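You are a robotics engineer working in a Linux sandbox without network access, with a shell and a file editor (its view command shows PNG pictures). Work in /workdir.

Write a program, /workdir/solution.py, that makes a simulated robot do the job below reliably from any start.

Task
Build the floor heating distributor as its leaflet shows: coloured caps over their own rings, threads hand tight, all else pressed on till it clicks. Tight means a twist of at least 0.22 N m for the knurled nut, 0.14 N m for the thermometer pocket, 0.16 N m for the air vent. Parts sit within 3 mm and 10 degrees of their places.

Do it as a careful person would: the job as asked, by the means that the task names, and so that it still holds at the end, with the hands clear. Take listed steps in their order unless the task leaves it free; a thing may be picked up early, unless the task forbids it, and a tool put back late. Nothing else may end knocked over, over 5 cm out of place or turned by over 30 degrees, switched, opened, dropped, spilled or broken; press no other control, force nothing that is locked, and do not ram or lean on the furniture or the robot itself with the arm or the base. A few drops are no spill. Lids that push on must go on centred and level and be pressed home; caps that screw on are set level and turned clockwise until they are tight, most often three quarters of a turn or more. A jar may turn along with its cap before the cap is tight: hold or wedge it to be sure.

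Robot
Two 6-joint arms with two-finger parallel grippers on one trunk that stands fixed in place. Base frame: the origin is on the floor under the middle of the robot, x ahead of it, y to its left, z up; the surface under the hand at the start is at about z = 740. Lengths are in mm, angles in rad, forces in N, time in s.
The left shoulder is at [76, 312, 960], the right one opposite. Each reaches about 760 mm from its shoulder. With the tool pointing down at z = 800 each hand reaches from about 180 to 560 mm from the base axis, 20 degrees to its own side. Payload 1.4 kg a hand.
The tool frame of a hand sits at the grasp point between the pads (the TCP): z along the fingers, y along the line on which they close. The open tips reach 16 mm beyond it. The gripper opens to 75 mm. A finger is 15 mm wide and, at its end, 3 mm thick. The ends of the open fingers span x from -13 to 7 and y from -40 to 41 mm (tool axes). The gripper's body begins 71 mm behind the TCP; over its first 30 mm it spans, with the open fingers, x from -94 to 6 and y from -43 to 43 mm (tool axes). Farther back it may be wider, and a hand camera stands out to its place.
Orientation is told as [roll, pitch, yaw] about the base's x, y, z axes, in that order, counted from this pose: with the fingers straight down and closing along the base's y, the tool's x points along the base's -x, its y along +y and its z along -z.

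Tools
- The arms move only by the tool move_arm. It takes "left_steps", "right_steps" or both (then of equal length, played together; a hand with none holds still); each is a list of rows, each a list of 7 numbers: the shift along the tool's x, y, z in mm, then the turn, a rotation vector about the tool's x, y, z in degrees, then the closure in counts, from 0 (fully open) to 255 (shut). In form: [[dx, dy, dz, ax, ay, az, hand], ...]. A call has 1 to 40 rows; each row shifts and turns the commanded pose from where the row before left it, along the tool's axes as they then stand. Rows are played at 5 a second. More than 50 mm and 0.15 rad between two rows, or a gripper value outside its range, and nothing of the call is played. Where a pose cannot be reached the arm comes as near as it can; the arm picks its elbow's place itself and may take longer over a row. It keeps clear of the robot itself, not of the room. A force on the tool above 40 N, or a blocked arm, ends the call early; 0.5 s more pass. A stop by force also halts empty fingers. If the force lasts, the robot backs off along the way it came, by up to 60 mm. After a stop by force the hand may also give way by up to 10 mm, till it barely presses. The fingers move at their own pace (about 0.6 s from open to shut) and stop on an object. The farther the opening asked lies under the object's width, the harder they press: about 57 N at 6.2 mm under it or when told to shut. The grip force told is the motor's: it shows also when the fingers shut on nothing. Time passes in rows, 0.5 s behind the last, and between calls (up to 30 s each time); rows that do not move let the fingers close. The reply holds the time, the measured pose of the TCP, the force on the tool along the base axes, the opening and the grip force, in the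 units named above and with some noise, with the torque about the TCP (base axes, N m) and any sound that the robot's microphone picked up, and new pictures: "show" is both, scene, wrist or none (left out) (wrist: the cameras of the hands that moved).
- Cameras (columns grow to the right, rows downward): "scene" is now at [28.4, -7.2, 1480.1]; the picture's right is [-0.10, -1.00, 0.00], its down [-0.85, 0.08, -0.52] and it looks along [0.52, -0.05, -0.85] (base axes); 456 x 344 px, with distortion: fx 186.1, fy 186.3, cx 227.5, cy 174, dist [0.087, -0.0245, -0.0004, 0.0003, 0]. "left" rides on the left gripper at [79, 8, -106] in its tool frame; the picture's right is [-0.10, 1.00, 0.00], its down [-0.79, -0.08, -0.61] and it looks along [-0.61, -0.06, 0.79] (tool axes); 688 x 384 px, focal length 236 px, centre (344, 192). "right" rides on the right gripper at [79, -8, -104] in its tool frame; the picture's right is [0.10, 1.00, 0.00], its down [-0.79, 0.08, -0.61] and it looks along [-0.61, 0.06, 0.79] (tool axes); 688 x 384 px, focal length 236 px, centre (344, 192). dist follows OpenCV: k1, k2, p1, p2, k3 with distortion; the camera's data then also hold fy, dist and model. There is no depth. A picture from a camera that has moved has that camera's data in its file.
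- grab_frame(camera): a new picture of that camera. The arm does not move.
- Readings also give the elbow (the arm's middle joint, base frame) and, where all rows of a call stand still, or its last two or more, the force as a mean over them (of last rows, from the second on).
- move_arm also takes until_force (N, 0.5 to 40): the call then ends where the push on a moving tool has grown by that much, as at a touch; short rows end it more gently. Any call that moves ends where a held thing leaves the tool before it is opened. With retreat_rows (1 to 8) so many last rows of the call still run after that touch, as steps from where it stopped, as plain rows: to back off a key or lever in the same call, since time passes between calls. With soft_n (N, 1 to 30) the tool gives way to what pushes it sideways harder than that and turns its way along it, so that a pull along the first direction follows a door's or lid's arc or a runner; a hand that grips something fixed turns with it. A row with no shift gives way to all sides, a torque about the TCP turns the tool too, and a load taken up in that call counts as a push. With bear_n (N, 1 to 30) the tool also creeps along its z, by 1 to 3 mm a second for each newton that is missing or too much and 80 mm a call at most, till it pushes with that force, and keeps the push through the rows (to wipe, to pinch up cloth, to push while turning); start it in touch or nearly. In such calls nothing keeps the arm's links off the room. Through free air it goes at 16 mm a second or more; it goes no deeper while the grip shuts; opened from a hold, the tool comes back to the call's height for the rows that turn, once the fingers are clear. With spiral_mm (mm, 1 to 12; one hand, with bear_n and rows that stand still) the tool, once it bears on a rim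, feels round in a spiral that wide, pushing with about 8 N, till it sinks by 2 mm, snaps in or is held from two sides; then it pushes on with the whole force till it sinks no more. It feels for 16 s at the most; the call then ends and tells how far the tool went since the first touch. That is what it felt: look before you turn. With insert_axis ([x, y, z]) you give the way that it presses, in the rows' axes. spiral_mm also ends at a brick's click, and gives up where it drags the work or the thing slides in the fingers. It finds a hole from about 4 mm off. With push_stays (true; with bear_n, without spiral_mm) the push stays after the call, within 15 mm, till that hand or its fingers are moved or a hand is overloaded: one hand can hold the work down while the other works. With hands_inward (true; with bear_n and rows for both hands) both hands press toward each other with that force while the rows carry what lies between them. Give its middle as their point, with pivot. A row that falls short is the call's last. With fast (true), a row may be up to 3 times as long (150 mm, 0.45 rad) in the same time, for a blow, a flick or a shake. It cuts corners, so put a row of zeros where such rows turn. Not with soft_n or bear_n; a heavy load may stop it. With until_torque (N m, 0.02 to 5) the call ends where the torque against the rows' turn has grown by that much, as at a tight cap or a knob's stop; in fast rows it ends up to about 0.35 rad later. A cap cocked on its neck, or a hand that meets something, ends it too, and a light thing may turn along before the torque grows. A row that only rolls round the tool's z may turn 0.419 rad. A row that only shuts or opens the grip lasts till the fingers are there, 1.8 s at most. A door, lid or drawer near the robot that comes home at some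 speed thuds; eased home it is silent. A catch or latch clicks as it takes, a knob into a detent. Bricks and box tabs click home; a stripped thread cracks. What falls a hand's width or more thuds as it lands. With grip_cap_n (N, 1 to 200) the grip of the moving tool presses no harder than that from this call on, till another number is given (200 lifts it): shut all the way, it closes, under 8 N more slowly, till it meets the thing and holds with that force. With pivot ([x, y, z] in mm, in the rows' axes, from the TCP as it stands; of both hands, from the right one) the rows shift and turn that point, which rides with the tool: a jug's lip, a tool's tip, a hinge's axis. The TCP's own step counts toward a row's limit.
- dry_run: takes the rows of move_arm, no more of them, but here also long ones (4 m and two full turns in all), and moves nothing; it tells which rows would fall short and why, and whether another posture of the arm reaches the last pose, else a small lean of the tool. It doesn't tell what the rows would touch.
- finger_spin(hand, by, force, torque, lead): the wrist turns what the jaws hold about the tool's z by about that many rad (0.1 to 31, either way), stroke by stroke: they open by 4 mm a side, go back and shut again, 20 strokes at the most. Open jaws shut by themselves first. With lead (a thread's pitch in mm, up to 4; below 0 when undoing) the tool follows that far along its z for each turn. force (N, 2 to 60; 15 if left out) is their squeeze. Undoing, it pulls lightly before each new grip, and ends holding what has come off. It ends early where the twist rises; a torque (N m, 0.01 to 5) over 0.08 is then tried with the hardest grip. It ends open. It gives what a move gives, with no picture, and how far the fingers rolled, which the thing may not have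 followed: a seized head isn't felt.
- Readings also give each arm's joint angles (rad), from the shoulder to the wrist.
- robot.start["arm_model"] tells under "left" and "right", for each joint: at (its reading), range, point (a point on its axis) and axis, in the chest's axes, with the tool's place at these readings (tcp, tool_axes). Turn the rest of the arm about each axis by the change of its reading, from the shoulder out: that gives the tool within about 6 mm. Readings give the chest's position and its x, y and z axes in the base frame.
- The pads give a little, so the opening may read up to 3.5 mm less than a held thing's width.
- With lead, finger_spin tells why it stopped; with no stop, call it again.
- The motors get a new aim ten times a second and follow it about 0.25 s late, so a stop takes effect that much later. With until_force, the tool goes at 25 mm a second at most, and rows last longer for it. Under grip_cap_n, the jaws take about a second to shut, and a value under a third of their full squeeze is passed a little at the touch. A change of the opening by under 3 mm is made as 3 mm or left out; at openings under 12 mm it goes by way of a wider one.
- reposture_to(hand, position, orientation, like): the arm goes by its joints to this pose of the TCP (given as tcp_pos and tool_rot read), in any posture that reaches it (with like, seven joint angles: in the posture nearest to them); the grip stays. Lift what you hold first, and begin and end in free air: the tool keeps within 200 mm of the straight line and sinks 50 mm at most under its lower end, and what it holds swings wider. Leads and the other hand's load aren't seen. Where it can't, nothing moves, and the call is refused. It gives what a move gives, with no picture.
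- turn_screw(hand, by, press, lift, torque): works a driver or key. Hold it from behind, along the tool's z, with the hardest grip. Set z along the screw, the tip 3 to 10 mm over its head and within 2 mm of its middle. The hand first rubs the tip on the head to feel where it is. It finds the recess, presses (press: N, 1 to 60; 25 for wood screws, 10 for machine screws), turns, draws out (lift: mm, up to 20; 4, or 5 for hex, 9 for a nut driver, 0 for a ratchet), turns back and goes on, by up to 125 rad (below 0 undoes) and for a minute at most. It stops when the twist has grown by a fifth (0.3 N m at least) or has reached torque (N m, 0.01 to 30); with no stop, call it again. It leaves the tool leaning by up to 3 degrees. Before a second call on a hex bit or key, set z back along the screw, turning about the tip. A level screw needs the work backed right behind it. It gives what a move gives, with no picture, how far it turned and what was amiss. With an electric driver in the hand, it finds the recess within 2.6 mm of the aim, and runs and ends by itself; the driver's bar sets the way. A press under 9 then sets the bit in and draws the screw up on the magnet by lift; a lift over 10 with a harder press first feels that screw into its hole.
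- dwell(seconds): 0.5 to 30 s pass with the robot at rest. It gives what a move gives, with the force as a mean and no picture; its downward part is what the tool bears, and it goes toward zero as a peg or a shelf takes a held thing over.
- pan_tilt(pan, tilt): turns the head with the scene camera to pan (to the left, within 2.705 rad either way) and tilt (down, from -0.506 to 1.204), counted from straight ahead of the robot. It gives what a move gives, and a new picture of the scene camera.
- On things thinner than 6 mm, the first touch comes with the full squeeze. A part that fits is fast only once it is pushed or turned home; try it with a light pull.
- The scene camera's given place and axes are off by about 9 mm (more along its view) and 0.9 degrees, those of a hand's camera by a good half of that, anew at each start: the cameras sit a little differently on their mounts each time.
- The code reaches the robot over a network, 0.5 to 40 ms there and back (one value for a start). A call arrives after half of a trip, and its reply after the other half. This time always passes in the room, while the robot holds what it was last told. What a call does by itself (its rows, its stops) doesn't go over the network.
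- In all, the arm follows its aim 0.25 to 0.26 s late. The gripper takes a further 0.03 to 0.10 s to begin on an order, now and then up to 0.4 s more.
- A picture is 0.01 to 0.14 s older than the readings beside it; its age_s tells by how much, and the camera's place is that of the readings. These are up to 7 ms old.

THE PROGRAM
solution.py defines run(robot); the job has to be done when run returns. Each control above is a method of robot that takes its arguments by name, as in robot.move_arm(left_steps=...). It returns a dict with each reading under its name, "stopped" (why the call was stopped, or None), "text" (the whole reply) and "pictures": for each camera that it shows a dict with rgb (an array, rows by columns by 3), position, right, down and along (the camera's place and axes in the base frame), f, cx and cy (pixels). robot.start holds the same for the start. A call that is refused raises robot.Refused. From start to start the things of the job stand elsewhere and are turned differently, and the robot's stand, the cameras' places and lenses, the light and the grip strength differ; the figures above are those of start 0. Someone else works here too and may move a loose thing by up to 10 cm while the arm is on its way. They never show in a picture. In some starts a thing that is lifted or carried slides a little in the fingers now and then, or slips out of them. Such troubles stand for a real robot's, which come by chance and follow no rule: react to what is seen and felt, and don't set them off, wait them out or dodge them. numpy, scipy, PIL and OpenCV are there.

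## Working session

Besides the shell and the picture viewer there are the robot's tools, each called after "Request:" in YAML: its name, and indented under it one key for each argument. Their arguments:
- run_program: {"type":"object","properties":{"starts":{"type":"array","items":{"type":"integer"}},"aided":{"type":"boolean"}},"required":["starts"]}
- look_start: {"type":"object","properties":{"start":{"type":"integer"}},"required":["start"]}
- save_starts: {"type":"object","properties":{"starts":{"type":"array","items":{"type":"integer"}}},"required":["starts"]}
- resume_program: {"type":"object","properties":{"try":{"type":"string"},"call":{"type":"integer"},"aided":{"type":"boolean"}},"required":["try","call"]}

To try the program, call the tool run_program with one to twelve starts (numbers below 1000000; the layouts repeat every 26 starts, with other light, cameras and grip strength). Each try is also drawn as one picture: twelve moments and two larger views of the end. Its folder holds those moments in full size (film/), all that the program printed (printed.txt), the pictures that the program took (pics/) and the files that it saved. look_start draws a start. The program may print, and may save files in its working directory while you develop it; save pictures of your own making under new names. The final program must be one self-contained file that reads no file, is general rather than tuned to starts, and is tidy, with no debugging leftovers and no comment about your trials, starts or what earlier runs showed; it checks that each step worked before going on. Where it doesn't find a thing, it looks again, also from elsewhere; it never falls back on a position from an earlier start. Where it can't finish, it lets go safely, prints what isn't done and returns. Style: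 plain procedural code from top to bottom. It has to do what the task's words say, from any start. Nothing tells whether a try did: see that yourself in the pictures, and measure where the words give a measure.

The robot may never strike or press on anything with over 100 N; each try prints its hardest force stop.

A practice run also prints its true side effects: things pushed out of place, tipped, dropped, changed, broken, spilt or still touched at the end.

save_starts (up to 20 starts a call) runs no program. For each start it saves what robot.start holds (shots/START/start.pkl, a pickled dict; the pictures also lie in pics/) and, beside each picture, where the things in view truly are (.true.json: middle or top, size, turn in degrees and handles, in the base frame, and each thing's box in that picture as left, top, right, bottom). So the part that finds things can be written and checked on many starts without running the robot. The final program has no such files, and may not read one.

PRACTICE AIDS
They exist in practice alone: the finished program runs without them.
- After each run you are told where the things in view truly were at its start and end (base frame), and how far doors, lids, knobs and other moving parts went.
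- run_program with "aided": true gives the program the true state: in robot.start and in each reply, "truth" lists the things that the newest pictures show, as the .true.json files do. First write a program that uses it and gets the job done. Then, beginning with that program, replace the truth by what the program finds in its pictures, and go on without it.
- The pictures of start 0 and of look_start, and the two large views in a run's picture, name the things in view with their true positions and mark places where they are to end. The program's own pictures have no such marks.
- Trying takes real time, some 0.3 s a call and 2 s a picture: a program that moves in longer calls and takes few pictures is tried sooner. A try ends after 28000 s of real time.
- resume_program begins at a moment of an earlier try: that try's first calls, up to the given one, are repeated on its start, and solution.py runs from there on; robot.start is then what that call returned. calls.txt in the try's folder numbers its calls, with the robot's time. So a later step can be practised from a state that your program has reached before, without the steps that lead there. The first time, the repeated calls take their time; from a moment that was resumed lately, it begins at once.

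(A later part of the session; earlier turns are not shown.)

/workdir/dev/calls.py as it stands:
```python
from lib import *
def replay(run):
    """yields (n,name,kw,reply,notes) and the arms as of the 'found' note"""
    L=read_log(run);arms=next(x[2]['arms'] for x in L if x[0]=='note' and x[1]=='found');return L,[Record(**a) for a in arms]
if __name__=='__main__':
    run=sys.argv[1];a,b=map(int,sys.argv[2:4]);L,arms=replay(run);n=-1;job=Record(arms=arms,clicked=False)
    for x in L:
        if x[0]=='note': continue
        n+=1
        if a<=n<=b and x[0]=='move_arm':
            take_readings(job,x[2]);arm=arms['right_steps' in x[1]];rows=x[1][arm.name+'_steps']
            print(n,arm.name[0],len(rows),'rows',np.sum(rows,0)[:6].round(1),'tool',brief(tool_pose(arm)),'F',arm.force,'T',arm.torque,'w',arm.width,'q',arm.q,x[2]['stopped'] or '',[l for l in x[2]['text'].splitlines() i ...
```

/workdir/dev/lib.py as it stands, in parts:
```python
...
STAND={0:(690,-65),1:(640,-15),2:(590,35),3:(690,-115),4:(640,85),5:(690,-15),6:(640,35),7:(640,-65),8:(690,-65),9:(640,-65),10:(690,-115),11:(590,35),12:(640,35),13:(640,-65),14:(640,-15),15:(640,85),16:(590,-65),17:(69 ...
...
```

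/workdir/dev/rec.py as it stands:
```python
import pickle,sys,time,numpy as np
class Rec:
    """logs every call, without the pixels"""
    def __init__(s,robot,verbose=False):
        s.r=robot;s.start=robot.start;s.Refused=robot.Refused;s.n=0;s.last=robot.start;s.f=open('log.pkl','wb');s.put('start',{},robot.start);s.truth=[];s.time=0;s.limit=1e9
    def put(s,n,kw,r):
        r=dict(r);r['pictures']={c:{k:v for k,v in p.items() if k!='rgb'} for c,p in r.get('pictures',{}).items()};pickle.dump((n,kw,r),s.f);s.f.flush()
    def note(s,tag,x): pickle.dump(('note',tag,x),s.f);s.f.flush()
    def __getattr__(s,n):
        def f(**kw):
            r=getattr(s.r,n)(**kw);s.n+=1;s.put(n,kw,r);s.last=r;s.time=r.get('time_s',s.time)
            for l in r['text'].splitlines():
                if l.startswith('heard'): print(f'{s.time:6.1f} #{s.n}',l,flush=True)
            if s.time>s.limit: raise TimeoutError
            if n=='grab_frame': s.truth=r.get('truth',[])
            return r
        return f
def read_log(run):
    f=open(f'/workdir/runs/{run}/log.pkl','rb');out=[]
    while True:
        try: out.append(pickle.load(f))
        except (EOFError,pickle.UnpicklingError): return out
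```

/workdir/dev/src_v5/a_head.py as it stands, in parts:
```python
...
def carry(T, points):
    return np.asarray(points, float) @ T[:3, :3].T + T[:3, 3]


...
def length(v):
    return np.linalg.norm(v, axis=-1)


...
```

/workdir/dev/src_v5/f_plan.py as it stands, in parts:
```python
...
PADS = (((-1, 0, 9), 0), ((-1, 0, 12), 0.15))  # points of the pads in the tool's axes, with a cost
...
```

```bash
cd /workdir; awk '/#4[0-9][0-9] |#5[0-1][0-9] /' runs/025_start65/out.txt | grep -v " look \| travel \| feel \| aimed \|see_hold\|axis_of" | cut -c1-200; python3 dev/calls.py 025_start65 448 458 | cut -c1-150;  python3 dev/calls.py 025_start65 480 492 | cut -c1-150
```

```text
 763.0 #408 check_seat kind=nut mark=0.51 off=[ 0.37  0.09  4.03 -0.01  0.    0.03] TRUE-EST=[1. 0. 4.] t0 y-80.0
 763.0 #408 stroke arm=right start=65.00 end=-15.00 tool=[ -6.1 -31.   78.2]t144h0 gain=-0.26
 765.7 #411 check_seat kind=nut mark=0.59 off=[-0.06 -0.24  4.42 -0.01  0.    0.07] TRUE-EST=[1. 0. 4.] t0 y-80.0
 770.4 #415 close_on miss=[-0.53  0.18  1.13 -0.    0.01 -0.  ] force=[-2.8 -2.1  0.2]
 773.5 #417 turned total=38.76 twist=0.08 stop=False width=32.20 pad=[  1.65 -29.3   70.41] force=[-2.2 -1.  -0.1]
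 781.1 #419 turned total=116.26 twist=0.04 stop=False width=27.60 pad=[-12.3  -28.03  64.91] force=[0.1 2.  3.7]
 789.2 #421 turned total=193.65 twist=0.14 stop=False width=31.70 pad=[ -8.7  -27.34  65.64] force=[4.7 1.5 2.3]
 796.7 #423 turned total=271.00 twist=0.08 stop=False width=31.70 pad=[ -6.98 -28.48  65.48] force=[-6.7 -3.6 -0.2]
 805.3 #425 turned total=348.73 twist=-0.06 stop=False width=27.80 pad=[-12.06 -28.03  65.13] force=[2.6 2.7 2.5]
 813.4 #427 turned total=418.80 twist=-0.16 stop=True width=31.70 pad=[-10.13 -28.73  65.2 ] force=[4.6 3.1 3. ]
 823.6 #436 tight twists=[0.   0.14 0.12 0.01 0.16 0.13 0.19 0.14 0.25] turned=7.97
 831.8 #439 turned total=496.18 twist=0.14 stop=False width=27.50 pad=[-13.05 -28.25  65.47] force=[-7.5 -1.9  1.6]
 838.7 #441 turned total=538.17 twist=-0.04 stop=True width=31.60 pad=[-11.31 -34.85  64.98] force=[-1.  -0.2  0.4]
 848.9 #450 tight twists=[-0.02  0.04  0.04  0.03  0.06  0.09  0.13  0.18  0.12] turned=8.50
 852.9 #452 trouble text=the jaws closed to 28 mm on a part of 34 mm
 855.6 #454 stroke arm=right start=65.00 end=-15.00 tool=[ -6.1 -31.   78.2]t144h0 gain=-0.26
 856.7 #455 trouble text=stopped in row 3 (right hand): the force on the tool passed its limit at 40 N (the readings are from after the stop); the commanded pose is now the measured one
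 858.8 #457 stroke arm=right start=65.00 end=-15.00 tool=[ -6.1 -31.   78.2]t144h0 gain=-0.26
 863.2 #460 check_seat kind=nut mark=0.57 off=[ 0.17 -0.1   1.66 -0.01  0.    0.06] TRUE-EST=[ 0. -1.  2.] t0 y9.0
 867.9 #464 close_on miss=[ 0.75  0.42 -0.28 -0.    0.    0.  ] force=[0.5 0.3 0.9]
 871.0 #466 turned total=577.45 twist=0.03 stop=False width=33.20 pad=[  0.82 -30.    70.53] force=[-5.1 -1.3  1. ]
 879.0 #468 turned total=655.01 twist=0.20 stop=False width=31.70 pad=[ -7.99 -26.86  64.76] force=[-4.8 -2.2  0.4]
 887.0 #470 turned total=733.13 twist=0.12 stop=False width=28.80 pad=[-10.64 -28.19  65.19] force=[-7.  -2.   0.6]
 895.0 #472 turned total=810.07 twist=0.17 stop=False width=31.70 pad=[ -8.04 -27.73  64.72] force=[-3.8 -1.4 -0.3]
 902.3 #474 turned total=888.33 twist=0.09 stop=False width=31.90 pad=[ -5.71 -27.48  65.4 ] force=[-5.6 -2.9  0.6]
 908.9 #476 turned total=951.72 twist=-0.14 stop=True width=0.00 pad=[-24.25 -29.55  62.93] force=[0.6 4.5 6. ]
 919.1 #485 tight twists=[-0.02 -0.07  0.08  0.01  0.08  0.05  0.05 -0.09  0.1 ] turned=8.35
 923.9 #487 trouble text=stopped in row 14 (right hand): the force on the tool passed its limit at 40 N (the readings are from after the stop); the commanded pose is now the measured one
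 926.6 #489 stroke arm=right start=65.00 end=-15.00 tool=[ -6.1 -31.   78.2]t144h0 gain=-0.27
 930.3 #492 check_seat kind=nut mark=0.58 off=[ 0.04 -0.1  -0.2  -0.01  0.   -0.08] TRUE-EST=[ 1. -1.  0.] t0 y-86.0
 935.2 #496 close_on miss=[ 0.03 -0.03 -0.3   0.   -0.01 -0.  ] force=[-0.2  0.   0.7]
 937.5 #498 turned total=957.30 twist=-0.20 stop=True width=31.80 pad=[ -0.41 -30.91  71.52] force=[-2.6 -0.3  0.2]
 944.3 #504 tight twists=[-0.05 -0.06  0.14  0.2   0.32  0.49] turned=1.17
 947.7 #508 check_seat kind=nut mark=0.53 off=[-0.03 -0.16 -0.14 -0.01  0.    0.  ] TRUE-EST=[ 1. -1.  0.] t0 y-91.0
 947.7 #508 done kind=nut
 947.7 #508 grasp kind=nut arm=right cost=0.57 awkward=0.04 makeshift=False tool=[-157.2 -324.5   20.2]t144h-14 width=34 pose=[-149.5 -326.6   -0.4]t1h124
 953.8 #511 see_again kind=nut own=0.78 mark=0.78 was=[-149.5 -326.6   -0.4]t1h124 pose=[-149.1 -326.1   -0.2]t0h40 sunk=0.19 TRUE-EST=[0.  0.1 0.2] t0 y-26.0
 959.1 #516 close_on miss=[ 0.45 -0.28  0.02 -0.   -0.    0.  ] force=[-1.4  0.2  0.5]
 962.2 #519 deliver seat=0.39 place=inf
 962.2 #519 put_in kind=nut arm=right tool=[ -7.2 -94.6  85.9]t144h14
448 r 3 rows [0.  0.2 0.  0.9 0.  1.2] tool [-14.7 -36.2  73.7]t147h16 F [1.4 0.5 0.3] T [-0.2   0.21  0.13] w 31.6 q [0.36 0.94 1.12 0.37 1.63 0.04] 
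449 r 3 rows [0.  0.2 0.  0.9 0.  1.2] tool [-14.8 -35.9  73.7]t147h15 F [-0.1  0.  -0.6] T [-0.18  0.27  0.18] w 31.6 q [0.36 0.94 1.12 0.37 1.64 0.0
450 r 3 rows [0.1 0.3 0.  1.2 0.  1.6] tool [-14.7 -35.6  73.4]t147h13 F [2.1 0.9 1.5] T [-0.14  0.19  0.13] w 31.6 q [0.37 0.94 1.12 0.37 1.66 0.1 ] 
451 r 1 rows [-0.1 -0.2 -0.  -0.9 -0.  -1.2] tool [-14.5 -36.1  73.3]t147h13 F [-2.6 -1.4 -0.1] T [-0.04  0.04  0.02] w 31.6 q [0.37 0.94 1.12 0.37 1.
452 r 11 rows [  2.5  -7.5   3.8 -29.8  -0.  -41.9] tool [ -1.4 -46.3  74.1]t146h62 F [-7.3 -5.9  0.3] T [0.03 0.1  0.01] w 27.8 q [ 0.25  1.11  0.77 
453 r 2 rows [0. 0. 0. 0. 0. 0.] tool [ -0.9 -37.8  79.4]t144h64 F [-6.4 -1.4 -1.2] T [-0.05 -0.04 -0.04] w 46.6 q [ 0.26  1.12  0.75  0.7   1.13 -0.7
454 r 5 rows [-25.7  -3.5 -29.9  -0.1   0.1   0.1] tool [ -0.3 -36.4 119.2]t144h64 F [-8.1 -2.8 -1.1] T [-0.04 -0.04 -0.02] w 46.6 q [ 0.27  1.13  0.5
455 r 10 rows [ 3.4  5.3  3.6 22.5 -0.1 33.2] tool [ -6.4 -38.6 109.6]t145h65 F [7.7 1.  0. ] T [-0.07  0.05 -0.04] w 46.6 q [ 0.26  1.13  0.59  0.87 
456 r 2 rows [0. 0. 0. 0. 0. 0.] tool [ -6.4 -38.7 108. ]t145h66 F [6.  1.1 0.7] T [-0.04  0.02  0.01] w 46.6 q [ 0.26  1.13  0.59  0.86  1.12 -0.76] 
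457 r 3 rows [-12.3  -1.2 -15.2  -0.1   0.1   0.1] tool [-17.6 -41.9 100.6]t147h69 F [-5.8 -2.  -4.6] T [ 0.01  0.03 -0.02] w 46.6 q [ 0.26  1.15  0.5
458 r 14 rows [-18.2  -1.1  -4.2  23.8  -4.3  31.5] tool [ -2.1 -34.3 117.5]t142h24 F [4.7 1.6 1. ] T [0.03 0.01 0.02] w 46.6 q [ 0.34  0.88  1.08  0.
480 r 3 rows [0.1 0.1 0.1 0.5 0.  0.7] tool [-26.  -31.8  71. ]t149h-2 F [-8.6  1.8  5.7] T [-0.08  0.07  0.06] w 0.0 q [0.4  0.97 1.05 0.49 1.81 0.36
481 r 3 rows [0.1 0.1 0.1 0.6 0.  0.8] tool [-26.  -31.   71.2]t149h-3 F [-12.4   0.2   3.7] T [-0.03  0.    0.08] w 0.0 q [0.41 0.98 1.04 0.5  1.81 0
482 r 3 rows [0.1 0.2 0.1 0.8 0.  1.1] tool [-25.8 -30.6  70.9]t149h-5 F [-12.9   0.6   4.5] T [ 0.02 -0.02  0.05] w 0.0 q [0.41 0.99 1.02 0.51 1.84 0
483 r 3 rows [0.1 0.2 0.1 0.9 0.  1.2] tool [-25.7 -30.4  71.2]t149h-7 F [-13.4   1.    4.7] T [ 0.02 -0.1   0.06] w 0.0 q [0.41 0.99 1.01 0.53 1.85 0
484 r 3 rows [0.1 0.2 0.1 0.9 0.  1.2] tool [-25.2 -30.   71.6]t149h-8 F [-4.9  4.8  5.2] T [-0.08  0.    0.03] w 0.0 q [0.42 1.   0.99 0.55 1.86 0.45
485 r 3 rows [0.2 0.3 0.2 1.2 0.  1.6] tool [-25.3 -29.4  71.3]t149h-11 F [-11.8   0.5   3.5] T [-0.03  0.    0.09] w 0.0 q [0.42 1.01 0.97 0.57 1.88 
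486 r 1 rows [-0.2 -0.2 -0.2 -1.  -0.  -1.3] tool [-25.  -29.7  71.6]t149h-10 F [-5.7  4.7  4.9] T [-0.09 -0.02  0.02] w 0.0 q [0.42 1.01 0.97 0.57 1.
487 r 14 rows [  0.8 -10.8   2.6 -42.8  -0.3 -60.2] tool [  3.8 -41.6  77.4]t144h62 F [ 3.5  0.7 -2.8] T [0.24 0.24 0.12] w 31.9 q [ 0.25  1.12  0.76 
488 r 2 rows [0. 0. 0. 0. 0. 0.] tool [ 12.1 -39.8  88.2]t142h60 F [-6.5 -2.1 -0.3] T [-0.02 -0.05  0.03] w 47.0 q [ 0.25  1.1   0.75  0.64  1.13 -0.7
489 r 5 rows [-25.9  -4.4 -29.6  -0.1   0.1   0.1] tool [ 13.4 -39.7 128.8]t142h59 F [-7.3 -1.3 -0.2] T [-0.03 -0.04 -0.04] w 46.9 q [ 0.25  1.11  0.5
490 r 10 rows [ 2.6 12.5  3.1 21.1  0.6 33.1] tool [  3.1 -32.2 117.7]t142h25 F [ 7.1  2.5 -0.2] T [-0.03  0.04  0.03] w 46.9 q [ 0.34  0.91  1.04  0.
491 r 3 rows [12.2  1.4  2.1  0.   1.9  0.3] tool [ -1.7 -33.3 115.7]t143h24 F [0.7 0.  1.4] T [ 0.   -0.06  0.02] w 46.9 q [ 0.34  0.89  1.07  0.4   
```

```bash
cd /workdir; cat > dev/p14.py <<'E'
from lib import *
for run in sorted(os.path.basename(os.path.dirname(f)) for pat in sys.argv[1:] for f in glob.glob(f'/workdir/runs/{pat}_*/out.txt')):
    L=read_log(run);S=[];kind=None
    for x in L:
        if x[0]!='note': continue
        t,v=x[1],x[2]
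        if t=='put_in': kind=v['kind']
        if t=='stroke': S.append((kind,v,[]))
        if t=='turned': S[-1][2].append(v)
    for kind,v,T in S:
        if len(T)<3: continue
        w=np.array([t['width'] for t in T]);pad=carry(v['tool'],PADS[0][0]);off=np.array([t['pad']-pad for t in T[1:]])
        print(run[4:],run[:3],kind,v['arm'][0],'y%4d'%pad[1],'x%d'%STAND[int(run.split('start')[1])%26][0],'t%d'%np.degrees(np.arccos(v['tool'][2,2])),'%4d %4d'%(v['start'],v['end']),'w0 %.1f med %.1f min %.1f'%(w[0],np.median(w),w.min()),'off',np.median(off,0).round(1),'max %.1f'%length(off).max())
E
cd dev; python3 p14.py 020 021 025 > /tmp/p14.txt; wc -l /tmp/p14.txt; awk '{print $NF, $0}' /tmp/p14.txt | sort -nr | head -40 | cut -d' ' -f2-; awk '{print int($NF)}' /tmp/p14.txt | sort -n | uniq -c | tr '\n' ';'
```

```text
207 /tmp/p14.txt
start65 025 nut r y -31 x640 t144   65  -14 w0 33.2 med 31.7 min 0.0 off [-8.   3.3 -6.7] max 25.8
start39 021 nut r y -31 x640 t144   65  -14 w0 33.0 med 31.7 min 2.9 off [-5.6  2.2 -7.2] max 20.7
start39 021 nut r y -31 x640 t144   65  -14 w0 33.3 med 31.7 min 27.2 off [-8.6  2.6 -7.3] max 15.2
start65 025 nut r y -31 x640 t144   65  -14 w0 32.2 med 31.6 min 27.5 off [-11.3   2.8  -6.3] max 14.6
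start39 021 nut r y -31 x640 t144   65  -14 w0 33.0 med 31.7 min 31.7 off [-8.5  2.7 -7.8] max 12.2
start39 021 vent r y-155 x640 t120   75  -10 w0 31.0 med 31.0 min 30.7 off [-2.5  2.4 -8. ] max 11.5
start29 020 nut r y  93 x690 t114   40    5 w0 33.2 med 31.7 min 31.4 off [1.3 0.5 4.6] max 9.5
start36 021 nut l y  93 x690 t108    5  -50 w0 33.2 med 32.8 min 32.0 off [-0.1 -2.  -1.9] max 9.1
start62 025 nut r y  31 x690 t114   40   -9 w0 32.0 med 32.4 min 31.9 off [3.1 1.2 1.2] max 8.2
start42 021 pocket l y 155 x590 t144   20  -39 w0 25.5 med 25.5 min 24.8 off [3.5 0.8 0.3] max 8.0
start43 025 nut l y  93 x690 t114   10  -45 w0 33.0 med 32.7 min 31.8 off [-0.3 -0.  -0.5] max 7.6
start37 021 nut r y -31 x590 t114   40  -15 w0 32.8 med 32.8 min 32.0 off [ 2.9 -0.2 -0.3] max 7.4
start50 025 nut r y -93 x640 t129   65  -10 w0 32.0 med 32.8 min 31.4 off [-0.   1.7  3. ] max 7.2
start33 020 pocket l y 155 x640 t129   25  -35 w0 25.0 med 25.6 min 25.0 off [-0.8  1.4 -0.3] max 6.9
start65 025 vent r y-155 x640 t114   75  -10 w0 31.2 med 31.0 min 30.8 off [-2.5  1.5 -3.6] max 6.8
start43 025 nut r y -31 x690 t120   40   -9 w0 32.4 med 32.4 min 31.8 off [0.8 1.  3.3] max 6.8
start68 025 pocket l y 155 x590 t144   20  -39 w0 25.8 med 25.8 min 24.8 off [ 2.3  0.9 -2.2] max 6.5
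start62 025 pocket l y 155 x690 t120   10  -45 w0 25.7 med 25.6 min 24.7 off [1.8 2.6 2.4] max 6.5
start30 020 pocket l y 155 x640 t144   20  -39 w0 25.8 med 25.5 min 24.8 off [3.3 1.7 1.3] max 6.4
start48 025 nut r y  31 x690 t114   40   -9 w0 32.6 med 32.5 min 31.6 off [0.3 2.  3.1] max 6.3
start40 021 nut l y  31 x640 t126   14  -30 w0 32.0 med 32.8 min 31.9 off [-1.8  0.5 -2.6] max 6.2
start29 020 nut r y  31 x690 t114   40   -9 w0 32.5 med 32.5 min 31.8 off [-0.4  0.8 -2.1] max 6.2
start75 025 nut r y -31 x590 t144   70  -20 w0 33.2 med 32.4 min 32.0 off [-1.2  0.1 -1.6] max 6.1
start39 021 nut r y -93 x640 t126   75  -29 w0 31.7 med 32.6 min 31.7 off [-0.3  0.5 -2.1] max 6.0
start43 025 pocket l y 155 x690 t120   14  -45 w0 25.8 med 25.5 min 24.6 off [1.1 2.6 2.8] max 5.9
start75 025 pocket l y 155 x590 t144   20  -39 w0 25.2 med 25.6 min 24.8 off [ 3.  -0.1 -2.3] max 5.7
start31 020 nut r y -31 x690 t114   40   -5 w0 31.9 med 32.5 min 31.6 off [-0.2  0.8  3.5] max 5.5
start49 025 pocket l y 155 x590 t144   20  -39 w0 25.7 med 25.7 min 25.0 off [ 2.5  1.4 -2.4] max 5.4
start45 021 nut r y -93 x640 t126   65  -30 w0 32.8 med 32.6 min 31.8 off [1.  0.9 0.9] max 5.2
start32 020 nut l y  31 x640 t126   25  -30 w0 32.0 med 32.4 min 32.0 off [-1.7  0.2 -2.5] max 5.2
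start31 020 pocket l y 155 x690 t126   20  -39 w0 26.0 med 25.8 min 24.6 off [-0.6  3.2 -1.3] max 5.2
start70 025 nut l y  93 x590 t144   55  -70 w0 31.9 med 32.4 min 31.9 off [ 1.2 -0.4 -3.6] max 5.1
start48 025 nut l y  93 x690 t126    0  -35 w0 32.7 med 32.5 min 31.8 off [ 2.2 -0.1 -0.6] max 5.1
start34 020 nut r y  31 x690 t108   40  -15 w0 33.3 med 32.9 min 31.7 off [-1.3  1.   2.2] max 5.1
start46 021 pocket l y 155 x590 t144   20  -39 w0 25.2 med 25.5 min 24.9 off [ 2.4  0.9 -0.4] max 5.0
start43 025 nut r y -93 x690 t120   50  -19 w0 33.0 med 32.7 min 31.8 off [ 0.7  0.8 -0. ] max 5.0
start40 021 nut r y -31 x640 t114   40  -19 w0 33.1 med 32.8 min 31.7 off [1.2 0.4 2.5] max 5.0
start51 020 nut r y -93 x640 t129   65  -20 w0 32.1 med 32.6 min 31.7 off [0.9 0.7 1. ] max 4.9
start35 020 nut r y  31 x640 t120   40   -9 w0 32.0 med 32.8 min 31.8 off [-1.2  1.  -1.5] max 4.8
start47 021 pocket l y 155 x640 t129   25  -35 w0 25.9 med 25.7 min 24.8 off [2.2 2.1 0.4] max 4.7
      9 1;     49 2;     69 3;     43 4;     13 5;     11 6;      3 7;      2 8;      2 9;      1 11;      1 12;      1 14;      1 15;      1 20;      1 25;
```

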